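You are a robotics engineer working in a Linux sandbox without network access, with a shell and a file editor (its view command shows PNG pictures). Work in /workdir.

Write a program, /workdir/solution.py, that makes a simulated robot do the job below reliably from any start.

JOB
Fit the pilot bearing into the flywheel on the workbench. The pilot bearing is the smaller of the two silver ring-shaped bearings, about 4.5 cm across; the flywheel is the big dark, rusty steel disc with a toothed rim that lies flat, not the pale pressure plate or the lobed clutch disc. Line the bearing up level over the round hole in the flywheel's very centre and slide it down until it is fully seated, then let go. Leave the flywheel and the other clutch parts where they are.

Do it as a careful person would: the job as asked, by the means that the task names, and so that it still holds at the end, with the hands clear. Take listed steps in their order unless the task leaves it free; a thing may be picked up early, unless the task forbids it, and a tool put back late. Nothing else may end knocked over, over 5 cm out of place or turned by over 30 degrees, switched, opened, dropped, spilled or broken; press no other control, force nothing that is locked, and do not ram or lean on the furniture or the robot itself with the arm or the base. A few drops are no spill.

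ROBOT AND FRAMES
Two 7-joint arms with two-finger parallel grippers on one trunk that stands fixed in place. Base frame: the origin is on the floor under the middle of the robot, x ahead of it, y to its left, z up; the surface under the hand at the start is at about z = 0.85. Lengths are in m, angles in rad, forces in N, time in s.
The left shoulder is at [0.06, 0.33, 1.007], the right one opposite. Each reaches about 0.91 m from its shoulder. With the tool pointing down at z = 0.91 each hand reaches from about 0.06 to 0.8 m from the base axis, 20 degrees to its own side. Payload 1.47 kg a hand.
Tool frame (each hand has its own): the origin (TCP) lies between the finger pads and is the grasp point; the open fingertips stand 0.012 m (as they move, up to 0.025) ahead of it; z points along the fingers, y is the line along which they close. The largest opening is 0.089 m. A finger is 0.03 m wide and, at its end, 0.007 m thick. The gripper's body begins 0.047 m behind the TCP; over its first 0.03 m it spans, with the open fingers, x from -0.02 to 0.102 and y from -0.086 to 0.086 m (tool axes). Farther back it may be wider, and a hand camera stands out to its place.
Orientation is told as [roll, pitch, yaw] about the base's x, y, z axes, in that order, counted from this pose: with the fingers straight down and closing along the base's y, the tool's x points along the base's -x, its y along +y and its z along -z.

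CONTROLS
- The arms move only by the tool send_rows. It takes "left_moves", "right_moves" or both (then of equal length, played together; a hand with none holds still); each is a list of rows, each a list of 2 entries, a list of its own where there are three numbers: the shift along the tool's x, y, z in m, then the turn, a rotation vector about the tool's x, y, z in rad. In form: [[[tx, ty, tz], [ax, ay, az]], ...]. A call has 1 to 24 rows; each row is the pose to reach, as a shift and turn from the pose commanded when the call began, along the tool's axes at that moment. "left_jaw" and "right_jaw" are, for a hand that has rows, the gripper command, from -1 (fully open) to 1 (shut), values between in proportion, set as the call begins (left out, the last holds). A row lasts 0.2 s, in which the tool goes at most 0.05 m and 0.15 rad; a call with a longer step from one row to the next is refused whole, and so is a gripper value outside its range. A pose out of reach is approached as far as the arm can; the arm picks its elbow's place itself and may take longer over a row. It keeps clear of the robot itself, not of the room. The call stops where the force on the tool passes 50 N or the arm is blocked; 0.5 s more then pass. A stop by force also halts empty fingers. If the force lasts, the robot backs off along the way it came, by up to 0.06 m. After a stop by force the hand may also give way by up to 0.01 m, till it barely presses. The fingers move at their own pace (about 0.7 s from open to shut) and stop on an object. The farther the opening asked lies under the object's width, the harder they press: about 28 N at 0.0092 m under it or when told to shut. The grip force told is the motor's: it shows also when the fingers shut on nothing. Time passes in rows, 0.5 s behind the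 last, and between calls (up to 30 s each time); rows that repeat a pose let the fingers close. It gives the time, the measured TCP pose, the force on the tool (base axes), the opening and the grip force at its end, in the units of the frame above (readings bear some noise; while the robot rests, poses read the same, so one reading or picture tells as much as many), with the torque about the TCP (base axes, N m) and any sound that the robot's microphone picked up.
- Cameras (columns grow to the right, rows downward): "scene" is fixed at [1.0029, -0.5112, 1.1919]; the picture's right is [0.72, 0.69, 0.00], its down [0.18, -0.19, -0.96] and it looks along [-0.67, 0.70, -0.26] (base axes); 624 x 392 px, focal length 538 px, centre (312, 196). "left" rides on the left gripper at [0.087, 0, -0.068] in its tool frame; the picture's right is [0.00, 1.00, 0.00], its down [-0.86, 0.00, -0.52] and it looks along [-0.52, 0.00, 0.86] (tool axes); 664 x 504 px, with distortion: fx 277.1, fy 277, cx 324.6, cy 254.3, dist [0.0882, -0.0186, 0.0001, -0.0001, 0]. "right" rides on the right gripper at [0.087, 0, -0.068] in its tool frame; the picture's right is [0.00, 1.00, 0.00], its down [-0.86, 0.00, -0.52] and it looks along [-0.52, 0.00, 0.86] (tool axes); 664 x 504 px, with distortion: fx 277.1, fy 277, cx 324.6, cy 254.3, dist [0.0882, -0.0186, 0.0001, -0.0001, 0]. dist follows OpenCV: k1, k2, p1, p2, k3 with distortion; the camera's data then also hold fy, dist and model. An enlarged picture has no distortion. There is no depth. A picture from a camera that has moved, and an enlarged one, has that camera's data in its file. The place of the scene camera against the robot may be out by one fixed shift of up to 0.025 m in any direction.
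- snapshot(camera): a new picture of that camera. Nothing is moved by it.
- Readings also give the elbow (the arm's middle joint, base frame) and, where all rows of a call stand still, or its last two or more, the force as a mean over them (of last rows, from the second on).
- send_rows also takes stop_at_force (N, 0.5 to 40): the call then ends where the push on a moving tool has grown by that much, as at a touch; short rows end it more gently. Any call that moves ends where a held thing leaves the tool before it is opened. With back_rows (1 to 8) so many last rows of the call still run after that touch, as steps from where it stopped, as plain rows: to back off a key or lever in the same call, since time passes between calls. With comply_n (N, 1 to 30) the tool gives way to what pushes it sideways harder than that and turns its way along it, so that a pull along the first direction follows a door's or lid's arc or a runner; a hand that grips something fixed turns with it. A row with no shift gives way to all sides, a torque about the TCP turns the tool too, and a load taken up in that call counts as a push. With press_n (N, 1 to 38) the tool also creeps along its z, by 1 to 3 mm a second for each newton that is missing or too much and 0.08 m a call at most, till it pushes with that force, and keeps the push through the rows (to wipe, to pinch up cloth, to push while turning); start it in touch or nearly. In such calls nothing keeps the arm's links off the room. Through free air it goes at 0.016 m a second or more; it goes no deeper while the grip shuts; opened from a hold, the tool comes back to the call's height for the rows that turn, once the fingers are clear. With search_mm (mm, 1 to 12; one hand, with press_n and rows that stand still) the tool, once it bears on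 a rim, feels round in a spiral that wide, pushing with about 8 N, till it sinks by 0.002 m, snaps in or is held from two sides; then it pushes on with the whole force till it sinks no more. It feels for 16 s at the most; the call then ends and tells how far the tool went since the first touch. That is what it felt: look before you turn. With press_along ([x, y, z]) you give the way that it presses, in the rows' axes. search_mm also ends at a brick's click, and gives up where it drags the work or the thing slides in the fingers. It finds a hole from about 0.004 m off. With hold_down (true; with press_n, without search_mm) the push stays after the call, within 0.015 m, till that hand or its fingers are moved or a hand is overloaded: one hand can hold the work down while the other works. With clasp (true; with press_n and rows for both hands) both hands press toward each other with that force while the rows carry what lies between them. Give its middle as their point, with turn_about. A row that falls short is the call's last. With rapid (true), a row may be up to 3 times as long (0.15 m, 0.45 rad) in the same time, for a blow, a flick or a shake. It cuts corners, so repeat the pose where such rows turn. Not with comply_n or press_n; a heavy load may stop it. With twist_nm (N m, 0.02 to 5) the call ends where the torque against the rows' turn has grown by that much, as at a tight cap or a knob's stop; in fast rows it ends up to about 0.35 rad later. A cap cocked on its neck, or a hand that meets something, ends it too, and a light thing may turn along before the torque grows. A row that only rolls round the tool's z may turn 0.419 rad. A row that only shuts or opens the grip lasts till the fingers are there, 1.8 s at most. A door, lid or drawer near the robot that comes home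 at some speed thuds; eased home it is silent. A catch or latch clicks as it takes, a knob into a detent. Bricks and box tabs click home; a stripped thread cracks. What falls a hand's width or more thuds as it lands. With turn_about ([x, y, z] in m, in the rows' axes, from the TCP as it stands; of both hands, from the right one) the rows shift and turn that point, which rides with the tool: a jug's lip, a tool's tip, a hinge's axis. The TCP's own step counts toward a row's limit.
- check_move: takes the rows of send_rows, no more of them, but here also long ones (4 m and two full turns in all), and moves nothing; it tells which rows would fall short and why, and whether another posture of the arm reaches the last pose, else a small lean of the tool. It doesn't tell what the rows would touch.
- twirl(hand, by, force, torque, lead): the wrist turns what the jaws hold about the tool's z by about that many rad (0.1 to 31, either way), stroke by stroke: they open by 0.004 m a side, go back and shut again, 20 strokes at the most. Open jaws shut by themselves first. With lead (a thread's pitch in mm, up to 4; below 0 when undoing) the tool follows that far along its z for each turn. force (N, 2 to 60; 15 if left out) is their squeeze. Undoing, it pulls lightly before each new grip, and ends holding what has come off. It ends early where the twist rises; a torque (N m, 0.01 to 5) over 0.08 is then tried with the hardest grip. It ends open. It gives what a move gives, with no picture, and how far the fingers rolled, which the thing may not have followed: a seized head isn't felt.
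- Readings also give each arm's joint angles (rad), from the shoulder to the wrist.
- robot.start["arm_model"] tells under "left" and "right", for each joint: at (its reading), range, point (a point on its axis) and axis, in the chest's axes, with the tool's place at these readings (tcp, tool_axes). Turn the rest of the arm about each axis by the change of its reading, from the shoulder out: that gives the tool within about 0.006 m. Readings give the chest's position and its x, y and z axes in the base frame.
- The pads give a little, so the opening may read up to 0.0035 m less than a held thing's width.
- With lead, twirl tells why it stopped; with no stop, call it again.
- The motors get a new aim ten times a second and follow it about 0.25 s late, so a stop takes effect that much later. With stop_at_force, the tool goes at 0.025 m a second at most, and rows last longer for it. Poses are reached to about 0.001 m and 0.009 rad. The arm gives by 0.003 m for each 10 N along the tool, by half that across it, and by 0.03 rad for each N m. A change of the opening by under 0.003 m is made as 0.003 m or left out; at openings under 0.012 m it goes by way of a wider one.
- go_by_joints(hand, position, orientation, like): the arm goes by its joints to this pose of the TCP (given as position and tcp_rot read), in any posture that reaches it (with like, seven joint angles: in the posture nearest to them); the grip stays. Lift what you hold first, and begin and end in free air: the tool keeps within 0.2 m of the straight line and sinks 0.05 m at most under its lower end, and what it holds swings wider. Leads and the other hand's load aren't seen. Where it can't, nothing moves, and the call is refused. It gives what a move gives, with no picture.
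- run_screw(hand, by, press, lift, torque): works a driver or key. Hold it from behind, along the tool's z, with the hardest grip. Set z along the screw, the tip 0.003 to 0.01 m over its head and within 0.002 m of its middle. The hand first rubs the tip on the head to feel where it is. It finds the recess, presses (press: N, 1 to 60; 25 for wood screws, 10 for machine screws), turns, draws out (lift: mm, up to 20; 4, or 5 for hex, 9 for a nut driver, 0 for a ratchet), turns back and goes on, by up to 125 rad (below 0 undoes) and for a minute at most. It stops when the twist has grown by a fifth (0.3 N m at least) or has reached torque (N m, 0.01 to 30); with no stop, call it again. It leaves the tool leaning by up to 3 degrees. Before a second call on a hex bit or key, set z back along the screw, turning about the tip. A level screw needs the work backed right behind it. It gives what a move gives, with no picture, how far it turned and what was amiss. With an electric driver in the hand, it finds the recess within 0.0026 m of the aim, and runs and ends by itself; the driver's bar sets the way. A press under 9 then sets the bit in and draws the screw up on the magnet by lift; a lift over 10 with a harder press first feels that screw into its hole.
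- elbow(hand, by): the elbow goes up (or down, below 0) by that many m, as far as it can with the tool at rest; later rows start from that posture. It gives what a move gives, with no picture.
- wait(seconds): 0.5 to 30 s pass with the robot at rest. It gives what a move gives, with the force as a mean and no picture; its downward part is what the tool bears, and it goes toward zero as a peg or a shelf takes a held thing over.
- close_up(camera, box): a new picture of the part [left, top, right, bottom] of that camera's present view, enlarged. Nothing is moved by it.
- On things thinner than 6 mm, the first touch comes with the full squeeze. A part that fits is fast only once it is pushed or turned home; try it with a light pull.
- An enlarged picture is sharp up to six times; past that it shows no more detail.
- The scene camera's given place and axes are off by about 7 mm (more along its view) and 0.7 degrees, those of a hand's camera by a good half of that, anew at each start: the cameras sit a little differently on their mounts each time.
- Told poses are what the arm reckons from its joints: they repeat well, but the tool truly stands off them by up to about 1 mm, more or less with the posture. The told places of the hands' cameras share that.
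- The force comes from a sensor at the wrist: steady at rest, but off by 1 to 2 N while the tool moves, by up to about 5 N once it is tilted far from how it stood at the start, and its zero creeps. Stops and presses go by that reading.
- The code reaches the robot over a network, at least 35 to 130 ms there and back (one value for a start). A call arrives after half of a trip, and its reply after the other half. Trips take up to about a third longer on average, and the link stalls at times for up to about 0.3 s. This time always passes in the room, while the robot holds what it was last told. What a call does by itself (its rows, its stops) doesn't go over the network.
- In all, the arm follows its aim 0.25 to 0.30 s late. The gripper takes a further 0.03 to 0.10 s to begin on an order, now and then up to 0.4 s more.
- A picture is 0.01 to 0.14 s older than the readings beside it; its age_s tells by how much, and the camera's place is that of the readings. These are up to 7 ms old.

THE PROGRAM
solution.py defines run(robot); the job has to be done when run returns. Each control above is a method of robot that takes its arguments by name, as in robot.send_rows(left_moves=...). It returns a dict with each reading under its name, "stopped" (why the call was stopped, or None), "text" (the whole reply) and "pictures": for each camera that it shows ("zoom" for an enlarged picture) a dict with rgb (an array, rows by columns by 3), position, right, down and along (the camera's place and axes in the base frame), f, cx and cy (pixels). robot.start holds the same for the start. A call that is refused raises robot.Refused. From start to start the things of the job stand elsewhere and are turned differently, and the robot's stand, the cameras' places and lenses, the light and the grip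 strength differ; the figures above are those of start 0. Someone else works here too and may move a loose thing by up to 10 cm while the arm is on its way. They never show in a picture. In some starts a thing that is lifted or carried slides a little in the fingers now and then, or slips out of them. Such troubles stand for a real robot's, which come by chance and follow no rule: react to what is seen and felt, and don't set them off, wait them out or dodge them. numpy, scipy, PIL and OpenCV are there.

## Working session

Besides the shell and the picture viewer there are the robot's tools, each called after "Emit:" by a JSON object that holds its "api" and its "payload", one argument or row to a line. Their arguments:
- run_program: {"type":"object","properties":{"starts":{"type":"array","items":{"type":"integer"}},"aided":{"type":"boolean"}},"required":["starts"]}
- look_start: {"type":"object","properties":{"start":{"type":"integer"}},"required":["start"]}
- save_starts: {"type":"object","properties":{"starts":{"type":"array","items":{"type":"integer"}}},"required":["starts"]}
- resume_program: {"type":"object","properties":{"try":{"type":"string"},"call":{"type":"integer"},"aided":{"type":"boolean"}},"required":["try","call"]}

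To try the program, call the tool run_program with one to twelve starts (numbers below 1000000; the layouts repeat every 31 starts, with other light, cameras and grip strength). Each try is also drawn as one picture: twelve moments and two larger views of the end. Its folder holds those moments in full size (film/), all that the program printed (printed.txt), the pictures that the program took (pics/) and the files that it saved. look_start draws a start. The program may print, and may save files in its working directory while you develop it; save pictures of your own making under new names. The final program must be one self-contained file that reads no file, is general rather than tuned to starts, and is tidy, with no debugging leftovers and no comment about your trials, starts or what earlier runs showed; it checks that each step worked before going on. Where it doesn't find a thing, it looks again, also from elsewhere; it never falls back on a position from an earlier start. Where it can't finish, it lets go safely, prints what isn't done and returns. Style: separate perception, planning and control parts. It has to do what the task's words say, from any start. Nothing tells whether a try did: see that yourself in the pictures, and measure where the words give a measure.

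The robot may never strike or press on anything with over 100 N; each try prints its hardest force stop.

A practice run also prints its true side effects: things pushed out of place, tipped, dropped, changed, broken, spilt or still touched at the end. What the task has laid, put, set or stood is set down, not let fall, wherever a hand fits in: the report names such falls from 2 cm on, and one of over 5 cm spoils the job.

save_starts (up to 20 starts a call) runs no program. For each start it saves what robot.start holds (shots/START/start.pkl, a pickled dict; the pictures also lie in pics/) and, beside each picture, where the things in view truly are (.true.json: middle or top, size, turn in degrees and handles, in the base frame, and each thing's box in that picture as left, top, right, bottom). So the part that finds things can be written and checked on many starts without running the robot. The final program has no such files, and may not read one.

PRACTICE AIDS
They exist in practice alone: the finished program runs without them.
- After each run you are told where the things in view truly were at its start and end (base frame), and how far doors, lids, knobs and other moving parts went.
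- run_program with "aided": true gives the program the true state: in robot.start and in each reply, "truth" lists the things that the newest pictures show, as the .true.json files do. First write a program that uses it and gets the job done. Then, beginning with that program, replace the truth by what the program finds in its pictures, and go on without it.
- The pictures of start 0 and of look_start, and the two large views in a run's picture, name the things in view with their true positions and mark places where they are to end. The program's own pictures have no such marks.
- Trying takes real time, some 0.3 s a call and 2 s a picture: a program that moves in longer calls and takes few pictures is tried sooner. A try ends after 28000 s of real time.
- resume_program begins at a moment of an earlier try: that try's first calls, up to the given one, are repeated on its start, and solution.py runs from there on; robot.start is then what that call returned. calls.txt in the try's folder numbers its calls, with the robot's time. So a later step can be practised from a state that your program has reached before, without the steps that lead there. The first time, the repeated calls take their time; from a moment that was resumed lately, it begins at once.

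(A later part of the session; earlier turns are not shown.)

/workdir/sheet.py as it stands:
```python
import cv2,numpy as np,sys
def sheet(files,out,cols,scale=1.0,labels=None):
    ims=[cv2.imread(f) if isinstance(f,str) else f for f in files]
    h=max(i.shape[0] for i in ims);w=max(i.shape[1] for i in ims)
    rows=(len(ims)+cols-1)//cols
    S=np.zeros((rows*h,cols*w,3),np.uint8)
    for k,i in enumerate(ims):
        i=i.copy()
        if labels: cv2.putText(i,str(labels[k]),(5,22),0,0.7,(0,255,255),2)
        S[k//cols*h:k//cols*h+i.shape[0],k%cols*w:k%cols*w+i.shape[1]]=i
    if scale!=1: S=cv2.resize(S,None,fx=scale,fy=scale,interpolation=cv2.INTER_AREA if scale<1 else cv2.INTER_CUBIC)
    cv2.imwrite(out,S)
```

```bash
cd /workdir && python3 - <<'E'
import glob,re
from sheet import *
ims=[];lab=[]
for s,k in((0,(0,1)),(3,(0,1)),(12,(0,2)),(13,(0,2)),(14,(0,2)),(8,(0,1))):
    d=f'runs/014_start{s}';n=int([l for l in open(d+'/dbg.txt') if 'HARNESS' in l][0][1:4])
    fs=sorted(glob.glob(d+'/pics/*.png'))
    calls=[l.split() for l in open(d+'/calls.txt')];np_=sum(1 for c in calls[:n] if c[-1] in('snapshot','close_up'))
    fs=[f for f in fs if '/000_' not in f][np_:]
    ims.append(fs[1]);lab.append(f'{s} '+fs[1].split('/')[-1])
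sheet(ims,'v/a.png',3,0.7,lab)
E
```

```text
(no output)
```

View /workdir/v/a.png

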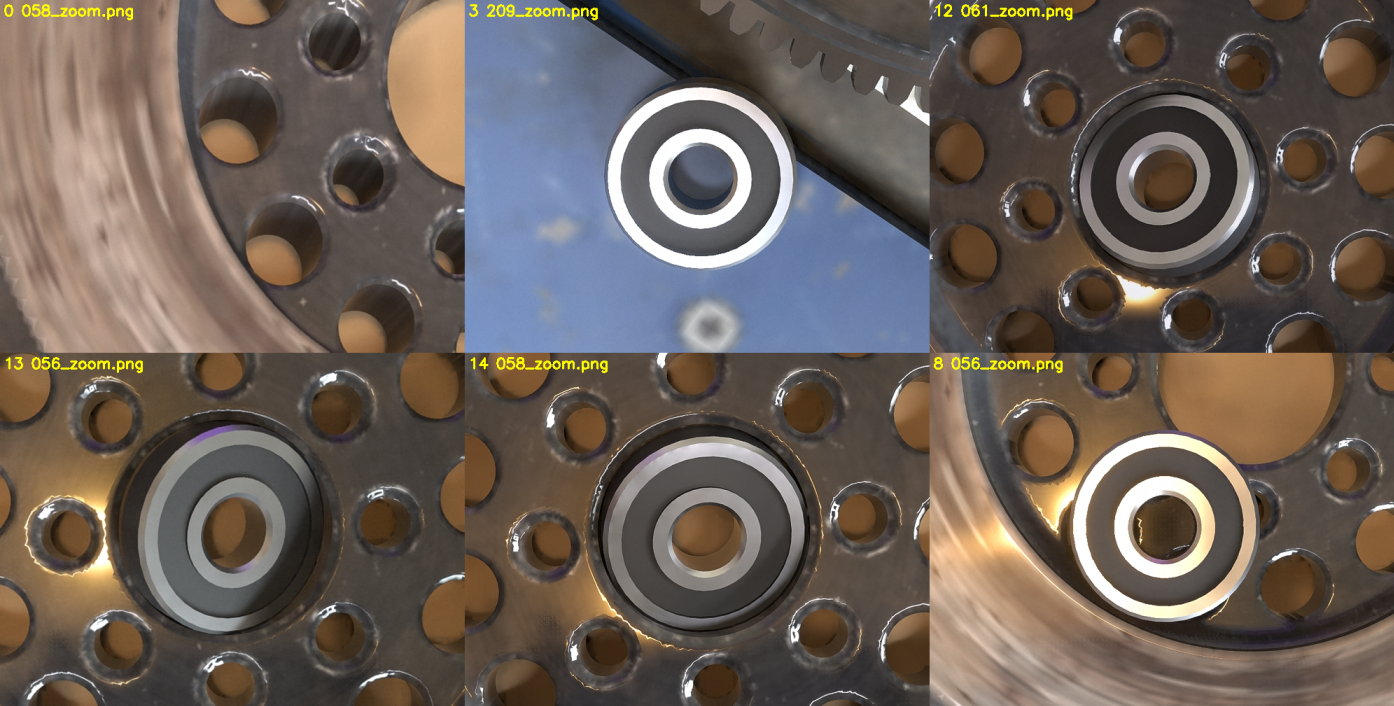

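```bash
cd /workdir && ls && wc -l src/*.py && cat mk.sh && cat src/00_head.py src/10_perception.py
```

```text
base.py
ds.py
ed.py
ex1.py
ex2.py
ex3.py
ex4.py
ex5.py
ex6.py
geo.py
harness.py
kin.py
mk.sh
mkh.py
pics
runs
sheet.py
shim.py
shots
sm.py
solution.py
src
start0
t2.py
t3.py
t4.py
t5.py
t_per.py
tab.py
v
vr.py
  110 src/00_head.py
  273 src/10_perception.py
  200 src/20_planning.py
  115 src/30_control.py
  296 src/40_job.py
  994 total
#!/bin/sh
cd /workdir
cat src/00_head.py src/10_perception.py src/20_planning.py src/30_control.py src/40_job.py > solution.py
[ "$1" = final ] || cat shim.py $1 >> solution.py
python3 -c "import solution"
"""Fit the pilot bearing into the centre bore of the flywheel.

One hand does the job. It leans outward, with its camera on the far side: so it reaches the
flywheel, and the camera looks almost straight down. The fingers take the bearing by the upper
part of its wall, lead the lower part into the bore, let it slide home and press it onto its seat.

The parts of this file: dimensions, perception, planning, control, and the job itself.
Lengths are in m, angles in rad, forces in N; places are in the base frame unless said otherwise.
"""
from dataclasses import dataclass

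import cv2
import numpy as np
from scipy.ndimage import gaussian_filter1d
from scipy.optimize import least_squares
from scipy.spatial.transform import Rotation

# --------------------------------------------------------------------------------------------
# Dimensions and geometry
# --------------------------------------------------------------------------------------------

AHEAD, LEFT, UP = np.eye(3)
BENCH_Z = 0.85  # roughly; the heights that matter are seen and felt
BENCH_MIDDLE = np.array([0.45, 0.0, BENCH_Z])

BEARING_RADIUS = 0.022
BEARING_HEIGHT = 0.011

FLYWHEEL_RADIUS = 0.137
FLYWHEEL_HEIGHT = 0.034  # of its rusty face, over the bench
RECESS_RADIUS = 0.0666  # the lip between that face and the sunken hub
HUB_DEPTH = 0.0098  # the hub's top, under the lip
BORE_DEPTH = 0.0170  # the bearing's seat, under the hub's top
BORE_RADIUS = 0.0225
HOLE_RING_RADIUS = 0.050  # the hub's outer ring of holes
HOLE_COUNT = 13

SHOULDERS = {"left": np.array([0.06, 0.33, 1.007]), "right": np.array([0.06, -0.33, 1.007])}
ARM_LENGTH = 0.6495  # from the shoulder to the wrist, stretched
WRIST = np.array([-0.076, 0.0, -0.246])  # in the tool frame
FULL_OPENING = 0.0887
FINGER_WIDTH = 0.030


def unit(vector):
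    return vector / np.linalg.norm(vector)


def horizontal(heading):
    return np.array([np.cos(heading), np.sin(heading), 0.0])


def heading_of(vector):
    return float(np.arctan2(vector[1], vector[0]))


def flat(vector):
    return vector * [1.0, 1.0, 0.0]


def flat_distance(a, b):
    return float(np.linalg.norm(flat(a - b)))


def at_height(point, z):
    return flat(point) + z * UP


def plane_axes(normal):
    first = unit(np.cross(LEFT, normal))
    return first, np.cross(normal, first)


@dataclass
class Pose:
    """The tool's place, and its axes as columns."""

    position: np.ndarray
    axes: np.ndarray

    def point(self, local):
        return self.position + self.axes @ local

    def local(self, point):
        return self.axes.T @ (point - self.position)

    def shifted(self, shift):
        return Pose(self.position + shift, self.axes)

    def turned(self, rotation_vector, about):
        turn = Rotation.from_rotvec(rotation_vector).as_matrix()
        return Pose(about + turn @ (self.position - about), turn @ self.axes)


@dataclass
class Disc:
    """A round part: the middle and normal of the bearing's top face or of the flywheel's lip."""

    centre: np.ndarray
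    normal: np.ndarray
    support: float = 0.0  # the share of its edges that a picture showed where they should be

    @property
    def tilt(self):
        return float(np.arccos(np.clip(self.normal[2], -1.0, 1.0)))

    def under(self, depth):
        return self.centre - depth * self.normal


# --------------------------------------------------------------------------------------------
# Perception
# --------------------------------------------------------------------------------------------


@dataclass
class Pattern:
    """The concentric edges by which a round part is known."""

    edges: tuple  # each a radius, and how red, green and blue change outward (None: anyhow)
    beside_glare: bool  # then contrast is taken as a ratio, so that highlights count for little
    least_support: float


BRIGHTER, DARKER, RUSTIER = (1 / 3,) * 3, (-1 / 3,) * 3, (1.5, 0.0, -0.9)
BEARING_RACES = Pattern(((0.00847, None), (0.01154, DARKER), (0.01810, BRIGHTER), (0.02096, None)),
                        beside_glare=False, least_support=0.45)
FLYWHEEL_LIP = Pattern(((RECESS_RADIUS, RUSTIER),), beside_glare=True, least_support=0.38)


class View:
    """A picture with its camera; `shift` corrects the camera's told place."""

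    def __init__(self, picture, shift=0.0):
        self.position = np.asarray(picture["position"], float) + shift
        self.axes = np.array([picture["right"], picture["down"], picture["along"]], float)
        self.focal = np.array([picture["f"], picture.get("fy", picture["f"])], float)
        self.middle = np.array([picture["cx"], picture["cy"]], float)
        self.distortion = picture.get("dist")
        self.image = np.asarray(picture["rgb"], np.float32) + 20.0
        self.size = np.array(self.image.shape[1::-1])
        self._blurred = {}

    def project(self, points):
        local = (np.asarray(points) - self.position) @ self.axes.T
        depth = np.maximum(local[..., 2], 1e-3)
        x, y = local[..., 0] / depth, local[..., 1] / depth
        if self.distortion is not None:
            k1, k2, p1, p2, k3 = self.distortion
            r2 = np.minimum(x * x + y * y, 2.5)
            gain = 1 + r2 * (k1 + r2 * (k2 + r2 * k3))
            x, y = (x * gain + 2 * p1 * x * y + p2 * (r2 + 2 * x * x),
                    y * gain + 2 * p2 * x * y + p1 * (r2 + 2 * y * y))
        return np.stack([x, y], -1) * self.focal + self.middle

    def pixel_size(self, point):
        return float(np.linalg.norm(point - self.position) / self.focal[0])

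    def along_sight(self, point, scale):
        return self.position + scale * (point - self.position)

    def sample(self, points, blur=0.6):
        """The colour at a 2-D array of points; NaN outside the picture."""
        blur = round(blur, 1)
        if blur not in self._blurred:
            self._blurred[blur] = cv2.GaussianBlur(self.image, (0, 0), blur)
        pixels = self.project(points).astype(np.float32)
        return cv2.remap(self._blurred[blur], pixels[..., 0], pixels[..., 1], cv2.INTER_LINEAR,
                         borderValue=(np.nan,) * 3)

    def rectify(self, centre, normal, half, cell):
        """The plane's square of that half width, seen from straight above, and its points."""
        steps = np.arange(-round(half / cell), round(half / cell) + 1) * cell
        first, second = plane_axes(normal)
        points = centre + steps[None, :, None] * first + steps[:, None, None] * second
        return self.sample(points, max(0.5, 0.5 * cell / self.pixel_size(centre))), points


def edge_directions(patch, floor):
    """Per cell, the edge's normal at double angle; near length 1 if steeper than `floor`."""
    gy, gx = np.gradient(np.log(patch), axis=(0, 1))
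    field = np.stack([(gx * gx - gy * gy).mean(2), (2 * gx * gy).mean(2)], -1)
    strength = (gx * gx + gy * gy).mean(2)[..., None]
    return np.nan_to_num(field / (strength + floor ** 2)).astype(np.float32)


def ring_kernel(radii, width, cell):
    """What edge_directions gives for circles of these radii, each blurred to that width."""
    reach = int((max(radii) + 2 * width) / cell)
    y, x = np.mgrid[-reach:reach + 1, -reach:reach + 1] * cell
    distance, angle = np.hypot(x, y), np.arctan2(y, x)
    weight = sum(np.exp(-0.5 * ((distance - r) / width) ** 2) / r for r in radii)
    kernel = np.stack([weight * np.cos(2 * angle), weight * np.sin(2 * angle)], -1)
    return (kernel / weight.sum()).astype(np.float32)


def ring_scores(field, kernel):
    return sum(cv2.filter2D(field[..., k], -1, kernel[..., k], borderType=cv2.BORDER_CONSTANT)
               for k in range(2))


def peaks(scores, points, count, spacing, least):
    """The highest scores with their places, at least `spacing` apart."""
    scores = scores.copy()
    found = []
    while len(found) < count and scores.max() > least:
        place = points[np.unravel_index(np.argmax(scores), scores.shape)]
        found.append((scores.max(), place))
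        scores[np.linalg.norm(points - place, axis=-1) < spacing] = -1.0
    return found


def best_first(scored, count):
    return [item for _, item in sorted(scored, key=lambda pair: -pair[0])[:count]]


def trace_edges(view, disc, pattern, window, count=120):
    """Searches across the pattern's circles.

    Gives the rays to the edges met, the radii of their circles, and how many were looked for.
    """
    first, second = plane_axes(disc.normal)
    angles = np.arange(count) * 2 * np.pi / count
    outward = np.outer(np.cos(angles), first) + np.outer(np.sin(angles), second)
    step = 0.5 * view.pixel_size(disc.centre)
    smooth = max(1.5, window / step / 8)
    inner = int(np.ceil(window / step))
    outer = inner + int(3 * smooth)
    offsets = np.arange(-outer, outer + 1) * step
    rays, radii, in_view = [], [], 0
    for radius, change in pattern.edges:
        profiles = view.sample(disc.centre + outward[:, None] * (radius + offsets)[None, :, None])
        if pattern.beside_glare:
            profiles = np.log(profiles)
        else:
            profiles /= profiles.mean((1, 2), keepdims=True)
        slopes = gaussian_filter1d(profiles, smooth, axis=1, order=1) * smooth
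        slopes = slopes[:, outer - inner:outer + inner + 1]
        strength = slopes @ change if change else np.sqrt((slopes ** 2).mean(2))
        seen = np.isfinite(strength).all(1)
        in_view += seen.sum()
        strength = np.nan_to_num(strength)
        best = np.argmax(strength, 1)
        rows = np.flatnonzero(seen & (best > 0) & (best < 2 * inner) & (strength.max(1) > 0.012))
        left, top, right = (strength[rows, best[rows] + k] for k in (-1, 0, 1))
        fine = 0.5 * (left - right) / np.minimum(left - 2 * top + right, -1e-9)
        found = radius + (best[rows] + fine - inner) * step
        rays.append(disc.centre + outward[rows] * found[:, None] - view.position)
        radii.append(np.full(len(rows), radius))
    sought = max(in_view, 0.6 * count * len(pattern.edges))
    return np.concatenate(rays), np.concatenate(radii), sought


def refine_disc(view, disc, pattern, window, level):
    """Fits a round part's pose to the edges within `window` of where they are expected."""
    pixel = view.pixel_size(disc.centre)
    rays, radii, sought = trace_edges(view, disc, pattern, max(window, 2 * pixel))
    if len(rays) < 30:
        return Disc(disc.centre, disc.normal)
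    first, second = plane_axes(disc.normal)

    def pose(x):
        normal = disc.normal if level else unit(disc.normal + x[3] * first + x[4] * second)
        return disc.centre + 1e-3 * x[:3], normal

    def misses_in_mm(x):
        centre, normal = pose(x)
        sight = centre - view.position
        hits = rays * ((sight @ normal) / (rays @ normal))[:, None]
        return 1e3 * (np.linalg.norm(hits - sight, axis=1) - radii)

    x = least_squares(misses_in_mm, np.zeros(3 if level else 5), loss="cauchy", max_nfev=20,
                      f_scale=1e3 * max(window / 6, pixel / 3)).x
    agreeing = np.abs(misses_in_mm(x)) < 1e3 * max(0.00012, 0.5 * pixel)
    fitted = Disc(*pose(x), support=agreeing.sum() / sought)
    run_away = np.linalg.norm(fitted.centre - disc.centre) > 0.04 or fitted.tilt > 1.2
    return Disc(disc.centre, disc.normal) if run_away else fitted


def fit_disc(view, starts, pattern, windows, level=False):
    """The best fit from these starts, each refined within ever narrower windows, or None."""
    fits = []
    for disc in starts:
        for window in windows:
            disc = refine_disc(view, disc, pattern, window, level)
        fits.append(disc)
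    best = max(fits, key=lambda fit: fit.support)
    return best if best.support > pattern.least_support else None


def tilted_normals(about, most, step):
    """Normals round `about`, out to the angle `most`, some `step` apart."""
    first, second = plane_axes(about)
    normals = [about]
    for tilt in np.arange(step, most + 1e-6, step):
        for angle in np.linspace(0, 2 * np.pi, round(2 * np.pi * np.sin(tilt) / step), False):
            aside = np.cos(angle) * first + np.sin(angle) * second
            normals.append(np.cos(tilt) * about + np.sin(tilt) * aside)
    return normals


def bearing_candidates(views, around, half, count):
    """Places on the bench or the flywheel that look like rings of the bearing's size."""
    cell = 0.001
    kernel = ring_kernel([0.0075, 0.0115, 0.018, 0.0215], 0.0015, cell)
    found = []
    for view in views:
        for base in (BENCH_Z, BENCH_Z + FLYWHEEL_HEIGHT - HUB_DEPTH / 2):
            patch, points = view.rectify(at_height(around, base + BEARING_HEIGHT), UP, half, cell)
            scores = ring_scores(edge_directions(patch, 0.04), kernel)
            found += peaks(scores, points, count, 0.025, 0.15)
    return best_first(found, count)


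def measure_bearing(view, guess, reach):
    """The bearing, if it lies within `reach` of the disc `guess`; else None."""
    cell = 0.0005
    windows = (0.0013, 0.0009, 0.0006, 0.0005)
    kernel = ring_kernel([radius for radius, _ in BEARING_RACES.edges], 0.0005, cell)
    best = None
    for most_tilt in (0.0, 0.8):
        starts = []
        for normal in tilted_normals(guess.normal, most_tilt, 0.19):
            for scale in np.arange(0.84, 1.161, 0.04):
                centre = view.along_sight(guess.centre, scale)
                patch, points = view.rectify(centre, normal, reach + BEARING_RADIUS, cell)
                scores = ring_scores(edge_directions(patch, 0.02), kernel)
                scores[np.linalg.norm(points - centre, axis=-1) > reach] = -1.0
                starts += [(score, Disc(place, normal))
                           for score, place in peaks(scores, points, 1, reach, -1.0)]
        starts = best_first(starts, 3)
        best = fit_disc(view, starts, BEARING_RACES, windows)
        if best is not None:
            # Circles look much the same when their normal is mirrored in the line of sight.
            sight = unit(view.position - best.centre)
            mirrored = Disc(best.centre, 2 * (best.normal @ sight) * sight - best.normal)
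            best = fit_disc(view, [best, mirrored], BEARING_RACES, windows[2:]) or best
            if best.support > 0.6:
                break
    return best


def measure_flywheel(view, guess):
    """The flywheel's lip, which is concentric with the bore, if it is near `guess`; else None."""
    starts = [Disc(view.along_sight(guess, scale), UP) for scale in (1.0, 0.92, 1.08)]
    windows = (0.008, 0.004, 0.002, 0.001, 0.0006)
    fits = [fit_disc(view, starts, FLYWHEEL_LIP, windows[first:], level=True) for first in (0, 2)]
    return max((fit for fit in fits if fit), key=lambda fit: fit.support, default=None)


def hole_ring_share(view, disc):
    """How much of the pattern round the hub repeats as often as the flywheel's holes do."""
    angles = np.arange(256) * 2 * np.pi / 256
    outward = np.stack([np.cos(angles), np.sin(angles), 0 * angles], -1)
    radii = HOLE_RING_RADIUS + np.linspace(-0.003, 0.003, 5)
    ring = view.sample(disc.under(HUB_DEPTH) + outward[:, None] * radii[None, :, None])
    power = (np.abs(np.fft.rfft(np.log(ring).mean(1), axis=0)) ** 2).sum(1)
    holes = sum(power[k * HOLE_COUNT - 1:k * HOLE_COUNT + 2].sum() for k in (1, 2))
    return float(np.nan_to_num(holes / power[6:3 * HOLE_COUNT - 1].sum()))


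def detect_flywheel(view, around, half=0.35):
    """The flywheel, told from the other discs by its lip and its ring of holes, or None."""
    cell = 0.002
    patch, points = view.rectify(at_height(around, BENCH_Z + FLYWHEEL_HEIGHT), UP, half, cell)
    kernel = ring_kernel([BORE_RADIUS, RECESS_RADIUS, 0.108], 0.003, cell)
    scores = ring_scores(edge_directions(patch, 0.05), kernel)
    for _, place in peaks(scores, points, 4, 0.06, 0.12):
        lip = measure_flywheel(view, place)
        if lip and lip.support > 0.55 and hole_ring_share(view, lip) > 0.55:
            return lip
    return None


def solve_camera_shift(sightings):
    """From (tool axes, place seen) of one fixed point: how far the camera sits off, in the tool's
    axes, and the largest miss that is left."""
    matrix = np.vstack([np.hstack([np.eye(3), -axes]) for axes, _ in sightings])
    seen = np.concatenate([place for _, place in sightings])
    solution = np.linalg.lstsq(matrix, seen, rcond=None)[0]
    return solution[3:], float(np.abs(matrix @ solution - seen).max())
```

```bash
cd /workdir && cat src/20_planning.py src/30_control.py
```

```text
# --------------------------------------------------------------------------------------------
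# Planning
# --------------------------------------------------------------------------------------------

LEANS = np.radians([22, 25, 28, 31, 34])  # the least that reaches is best for the grip
SWINGS = (0.0, 0.5, -0.5, 1.0, -1.0, 1.5, -1.5)  # headings, from the one straight off the shoulder
READY_JOINTS = (0.5, -0.05, 0.0, 2.0, 0.0, 0.7, 0.0)

GRIP_OPENING = 2 * BEARING_RADIUS
LOOSE_OPENING = 0.056
PRESS_OPENING = 0.014

GRIP_HEIGHT = 0.004  # so much of the bearing stays free under the fingers, to go into the bore
GRIP_SETBACK = 0.003  # the fingers' lowest corner lies so far behind the bearing's middle
TRAVEL_Z = BENCH_Z + 0.11  # the fingertips clear all that lies on the bench
CAMERA_SETBACK = 0.053  # with the fingers' corner so far behind a point, the camera is over it


def side_sign(side):
    return 1.0 if side == "left" else -1.0


def other_side(side):
    return "right" if side == "left" else "left"


def finger_corner(opening):
    """The lowest corner of the leaning fingers, in the tool frame: they swing out as they shut."""
    swing = 0.035465 - (FULL_OPENING - opening) / 2
    return np.array([-FINGER_WIDTH / 2, 0.0, np.sqrt(0.055 ** 2 - swing ** 2) - 0.03004])


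def leaning_axes(heading, lean):
    """The tool's axes with the fingers pointing down and, by `lean`, toward `heading`."""
    return Rotation.from_euler("ZY", [heading, -lean]).as_matrix() @ np.diag([1.0, -1.0, -1.0])


def hand_pose(side, point, lean, opening=GRIP_OPENING, setback=GRIP_SETBACK, swing=0.0):
    """The pose that puts the fingers' lowest corners `setback` behind `point`, at its height."""
    heading = heading_of(point - SHOULDERS[side]) + swing
    axes = leaning_axes(heading, lean)
    return Pose(point - setback * horizontal(heading) - axes @ finger_corner(opening), axes)


def drawn_back(pose, rise):
    """The pose moved back along the fingers until it is `rise` higher."""
    return pose.shifted(pose.axes[:, 2] * rise / pose.axes[2, 2])


def within_reach(side, pose, margin):
    return np.linalg.norm(pose.point(WRIST) - SHOULDERS[side]) < ARM_LENGTH - margin


def least_lean(side, places):
    """The least lean at which this arm can work at all the places, or None."""
    for lean in LEANS:
        poses = [hand_pose(side, place + 0.02 * UP, lean) for place in places]
        if all(within_reach(side, pose, 0.012) for pose in poses):
            return lean
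    return None


def choose_arm(present, places):
    """The side and the lean to work with at these places, or None; changes arms only to gain."""
    options = [(side, least_lean(side, places)) for side in (present, other_side(present))]
    return min((o for o in options if o[1] is not None), key=lambda o: o[1], default=None)


def parking_pose(side, pose):
    """Out of the other arm's way, with the hand turned as it is."""
    sign = side_sign(side)
    return Pose(np.array([0.30, sign * max(0.5, sign * pose.position[1]), 1.17]), pose.axes)


def ready_pose(side):
    sign = side_sign(side)
    return Pose(np.array([0.55, sign * 0.12, 1.10]), leaning_axes(-sign * 0.3, np.radians(30)))


def survey_poses(side):
    """Poses from which the camera sees the far part of the bench."""
    for y in side_sign(side) * np.array([0.08, 0.26, -0.08]):
        for x in (0.58, 0.48):
            place = np.array([x, y, 1.07])
            yield Pose(place, leaning_axes(heading_of(place - SHOULDERS[side]), np.radians(40)))


def calibration_poses(side, target, lean):
    """Poses that point at the target from the same distance, rolled and leaned differently."""
    heading = heading_of(target - SHOULDERS[side])
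    for more_lean, roll in ((0.45, 0.0), (0.0, -1.0), (0.0, 1.0), (0.0, 0.0)):
        axes = leaning_axes(heading, lean + more_lean)
        pose = Pose(target - 0.1 * axes[:, 2], axes)
        yield pose.turned(roll * axes[:, 2], target)


def lookout_pose(side, place, height):
    """A pose with the camera over the place, or as near to it as the arm reaches."""
    place = at_height(place, BENCH_Z + height)
    pose = hand_pose(side, place, LEANS[0], setback=CAMERA_SETBACK)
    outward = unit(flat(place - SHOULDERS[side]))
    while not within_reach(side, pose, 0.015):
        pose = pose.shifted(-0.005 * outward)
    return pose


def search_places(last_seen, flywheel):
    """Where to look for the bearing, and from how high: its last place first, then all round."""
    grid = [BENCH_MIDDLE + y * LEFT for y in (0.0, 0.22, -0.22)]
    near_flywheel = [flywheel.centre - 0.08 * AHEAD + y * LEFT for y in (0.0, 0.15, -0.15)]
    return ([(last_seen, 0.11), (last_seen - 0.05 * AHEAD, 0.2), (flywheel.centre, 0.11)]
            + [(place, 0.2) for place in grid + near_flywheel])


def front_of(flywheel):
    """A place on the free strip of the bench, between the robot and the flywheel."""
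    return at_height(flywheel.centre, BENCH_Z) - (FLYWHEEL_RADIUS + 0.085) * AHEAD


def carry_path(start, flywheel):
    """Places for the bearing's underside from `start` to over the bore, as low as is safe."""
    over_bore = flywheel.centre + 0.023 * UP
    front = front_of(flywheel)
    if flat_distance(start, flywheel.centre) < FLYWHEEL_RADIUS + BEARING_RADIUS:
        return [at_height(start, max(over_bore[2], start[2] + 0.01)), over_bore]
    if start[0] > front[0] + 0.05:
        high = TRAVEL_Z - 0.015
        return [at_height(start, high), at_height(over_bore, high), over_bore]
    low = 0.025 * UP
    return [start + low, front + low, at_height(front, over_bore[2]) + 0.04 * AHEAD, over_bore]


def return_path(start, flywheel):
    """Places for the bearing's underside from `start` to over a free spot of the bench."""
    front = front_of(flywheel)
    low = 0.025 * UP
    if start[0] < front[0] + 0.01:
        return [at_height(start, BENCH_Z) + low]
    high = max(start[2], carry_path(start, flywheel)[1][2], flywheel.centre[2] + 0.033)
    return [at_height(start, high), at_height(front, high), front + low]


def rim_rise(bearing):
    """How far the tilted bearing's rim lies over and under its middle."""
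    return BEARING_RADIUS * np.sin(bearing.tilt)


def bore_offset(bearing, flywheel):
    """From the middle of the bore's mouth to the middle of the bearing's underside."""
    return bearing.under(BEARING_HEIGHT) - flywheel.under(HUB_DEPTH)


def is_well_held(bearing, fingertip):
    """Whether the bearing is about level, and enough of it stands out under the fingers."""
    free = (fingertip - bearing.under(BEARING_HEIGHT)) @ bearing.normal
    return bearing.tilt < 0.14 and 0.003 < free < 0.0075


def dips_into_bore(bearing, flywheel):
    offset = bore_offset(bearing, flywheel)
    return np.linalg.norm(flat(offset)) < 0.012 and offset[2] - rim_rise(bearing) < -0.003


def has_entered(bearing, flywheel):
    """Whether the bearing's underside is inside the bore all round, so that the bore guides it."""
    offset = bore_offset(bearing, flywheel)
    return np.linalg.norm(flat(offset)) < 0.0025 and offset[2] + rim_rise(bearing) < -0.001


def is_seated(bearing, flywheel):
    gap = bore_offset(bearing, flywheel)[2] + BORE_DEPTH
    return has_entered(bearing, flywheel) and gap < 0.002 and bearing.tilt < 0.12


def seated_top(flywheel):
    return flywheel.under(HUB_DEPTH + BORE_DEPTH - BEARING_HEIGHT)


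def press_stroke(side, bearing, flywheel, lean):
    """Where a press on the bearing begins and ends; a cocked one is pressed on its high side."""
    uphill = -unit(flat(bearing.normal)) if bearing.tilt > 0.1 else np.zeros(3)
    begin = bearing.centre + 0.012 * uphill + (rim_rise(bearing) + 0.006) * UP
    end = seated_top(flywheel) - 0.016 * UP
    begin_pose = hand_pose(side, begin, lean, PRESS_OPENING)
    return begin_pose, begin_pose.shifted(end - begin)


def hover_pose(side, pose, bearing, flywheel, gap):
    """The pose that holds the bearing level and centred, `gap` over the bore's mouth."""
    underside = bearing.under(BEARING_HEIGHT)
    levelling = np.cross(bearing.normal, UP) if bearing.tilt > 0.02 else np.zeros(3)
    for share in (1.0, 0.75, 0.5, 0.25, 0.0):
        lift = (gap + (1 - share) * rim_rise(bearing)) * UP
        target = pose.turned(share * levelling, underside)
        target = target.shifted(lift - bore_offset(bearing, flywheel))
        if within_reach(side, target, 0.004):
            break
    return target


# --------------------------------------------------------------------------------------------
# Control
# --------------------------------------------------------------------------------------------

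ZERO_AXES = np.diag([-1.0, 1.0, -1.0])  # the tool's axes where its orientation reads zero
MOST_ROWS = 24
STILL = [[0.0, 0.0, 0.0], [0.0, 0.0, 0.0]]


class Hand:
    """One arm, with its gripper, its camera and its latest readings."""

    def __init__(self, robot, side):
        self.robot, self.side = robot, side
        self._read(robot.start)
        self._first_view, self._first_pose = View(robot.start["pictures"][side]), self.pose
        self.camera_shift = np.zeros(3)  # from its told to its true place, in the tool's axes
        self.calibrated = False

    def _read(self, reply):
        turn = Rotation.from_euler("xyz", reply[f"{self.side}_tcp_rot"]).as_matrix()
        self.pose = Pose(np.array(reply[f"{self.side}_position"], float), turn @ ZERO_AXES)
        self.opening = reply[f"{self.side}_opening"]
        self.stopped = reply.get("stopped")

    def _send(self, rows, **options):
        self._read(self.robot.send_rows(**{f"{self.side}_moves": rows}, **options))

    def _step_to(self, target):
        turn = Rotation.from_matrix(self.pose.axes.T @ target.axes).as_rotvec()
        return self.pose.local(target.position), turn

    @property
    def fingertip(self):
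        return self.pose.point(finger_corner(self.opening))

    @property
    def holds_bearing(self):
        return abs(self.opening - GRIP_OPENING) < 0.005

    def look(self):
        picture = self.robot.snapshot(camera=self.side)["pictures"][self.side]
        return View(picture, self.pose.axes @ self.camera_shift)

    def look_at(self, point, radius):
        """An enlarged view of what lies within `radius` of the point."""
        view = self._first_view
        seen = self._first_pose.point(self.pose.local(point) - self.camera_shift)
        depth = max((seen - view.position) @ view.axes[2], 0.05)
        half = np.minimum(view.size / view.size[1] * view.focal[0] * radius / depth, view.size / 2)
        middle = np.clip(view.project(seen), half, view.size - half)
        box = [int(edge) for edge in (*(middle - half), *(middle + half))]
        picture = self.robot.close_up(camera=self.side, box=box)["pictures"]["zoom"]
        return View(picture, self.pose.axes @ self.camera_shift)

    def can_reach(self, poses):
        rows = [[part.tolist() for part in self._step_to(pose)] for pose in poses]
        return "fall short" not in self.robot.check_move(**{f"{self.side}_moves": rows})["text"]

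    def move(self, target, step=0.035, **options):
        """Goes straight to the pose, `step` a row. False if something stopped it."""
        for _ in range(12):
            shift, turn = self._step_to(target)
            count = int(max(np.linalg.norm(shift) / step, np.linalg.norm(turn) / 0.12)) + 1
            rows = [[(shift * k / count).tolist(), (turn * k / count).tolist()]
                    for k in [*range(1, count + 1), count]]
            self._send(rows[:MOST_ROWS], **options)
            if self.stopped or count <= MOST_ROWS:
                break
        return not self.stopped

    def settle(self, target, sideways, upward):
        """Goes to the pose, and aims again while the readings show it off by more than that."""
        for _ in range(6):
            arrived = self.move(target, step=0.01)
            miss = self.pose.position - target.position
            if not arrived or (np.linalg.norm(flat(miss)) < sideways and abs(miss[2]) < upward):
                break

    def feel(self, target, step=0.002, force=3.0):
        """Goes gently toward the pose. True if it touched something on the way."""
        return not self.move(target, step, stop_at_force=force)

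    def rise_to(self, z):
        """Draws the fingers out straight up, then back along themselves, to that height."""
        rise = z - self.fingertip[2]
        if rise > 0.005:
            self.move(self.pose.shifted(min(rise, 0.025) * UP), step=0.015)
        if rise > 0.03:
            self.move(drawn_back(self.pose, rise - 0.025))

    def travel(self, target):
        """Goes to a high pose over all that lies on the bench."""
        self.rise_to(TRAVEL_Z)
        return self.move(target)

    def swing_to(self, target):
        """Goes to the pose by its joints, into the posture that the arm works in."""
        turn = Rotation.from_matrix(target.axes @ ZERO_AXES).as_euler("xyz")
        self._read(self.robot.go_by_joints(hand=self.side, position=target.position.tolist(),
                                           orientation=turn.tolist(), like=list(READY_JOINTS)))

    def set_opening(self, opening):
        jaw = float(np.clip(1 - 2 * opening / FULL_OPENING, -1.0, 1.0))
        self._send([STILL] * 4, **{f"{self.side}_jaw": jaw})

    def pause(self):
        self._read(self.robot.wait(seconds=1.0))

    def search_down(self):
        """Feels round, pressing lightly, until what the fingers hold sinks in."""
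        down = self.pose.axes.T @ -UP
        self._send([STILL] * 3, press_n=4, search_mm=3, press_along=down.tolist())
```

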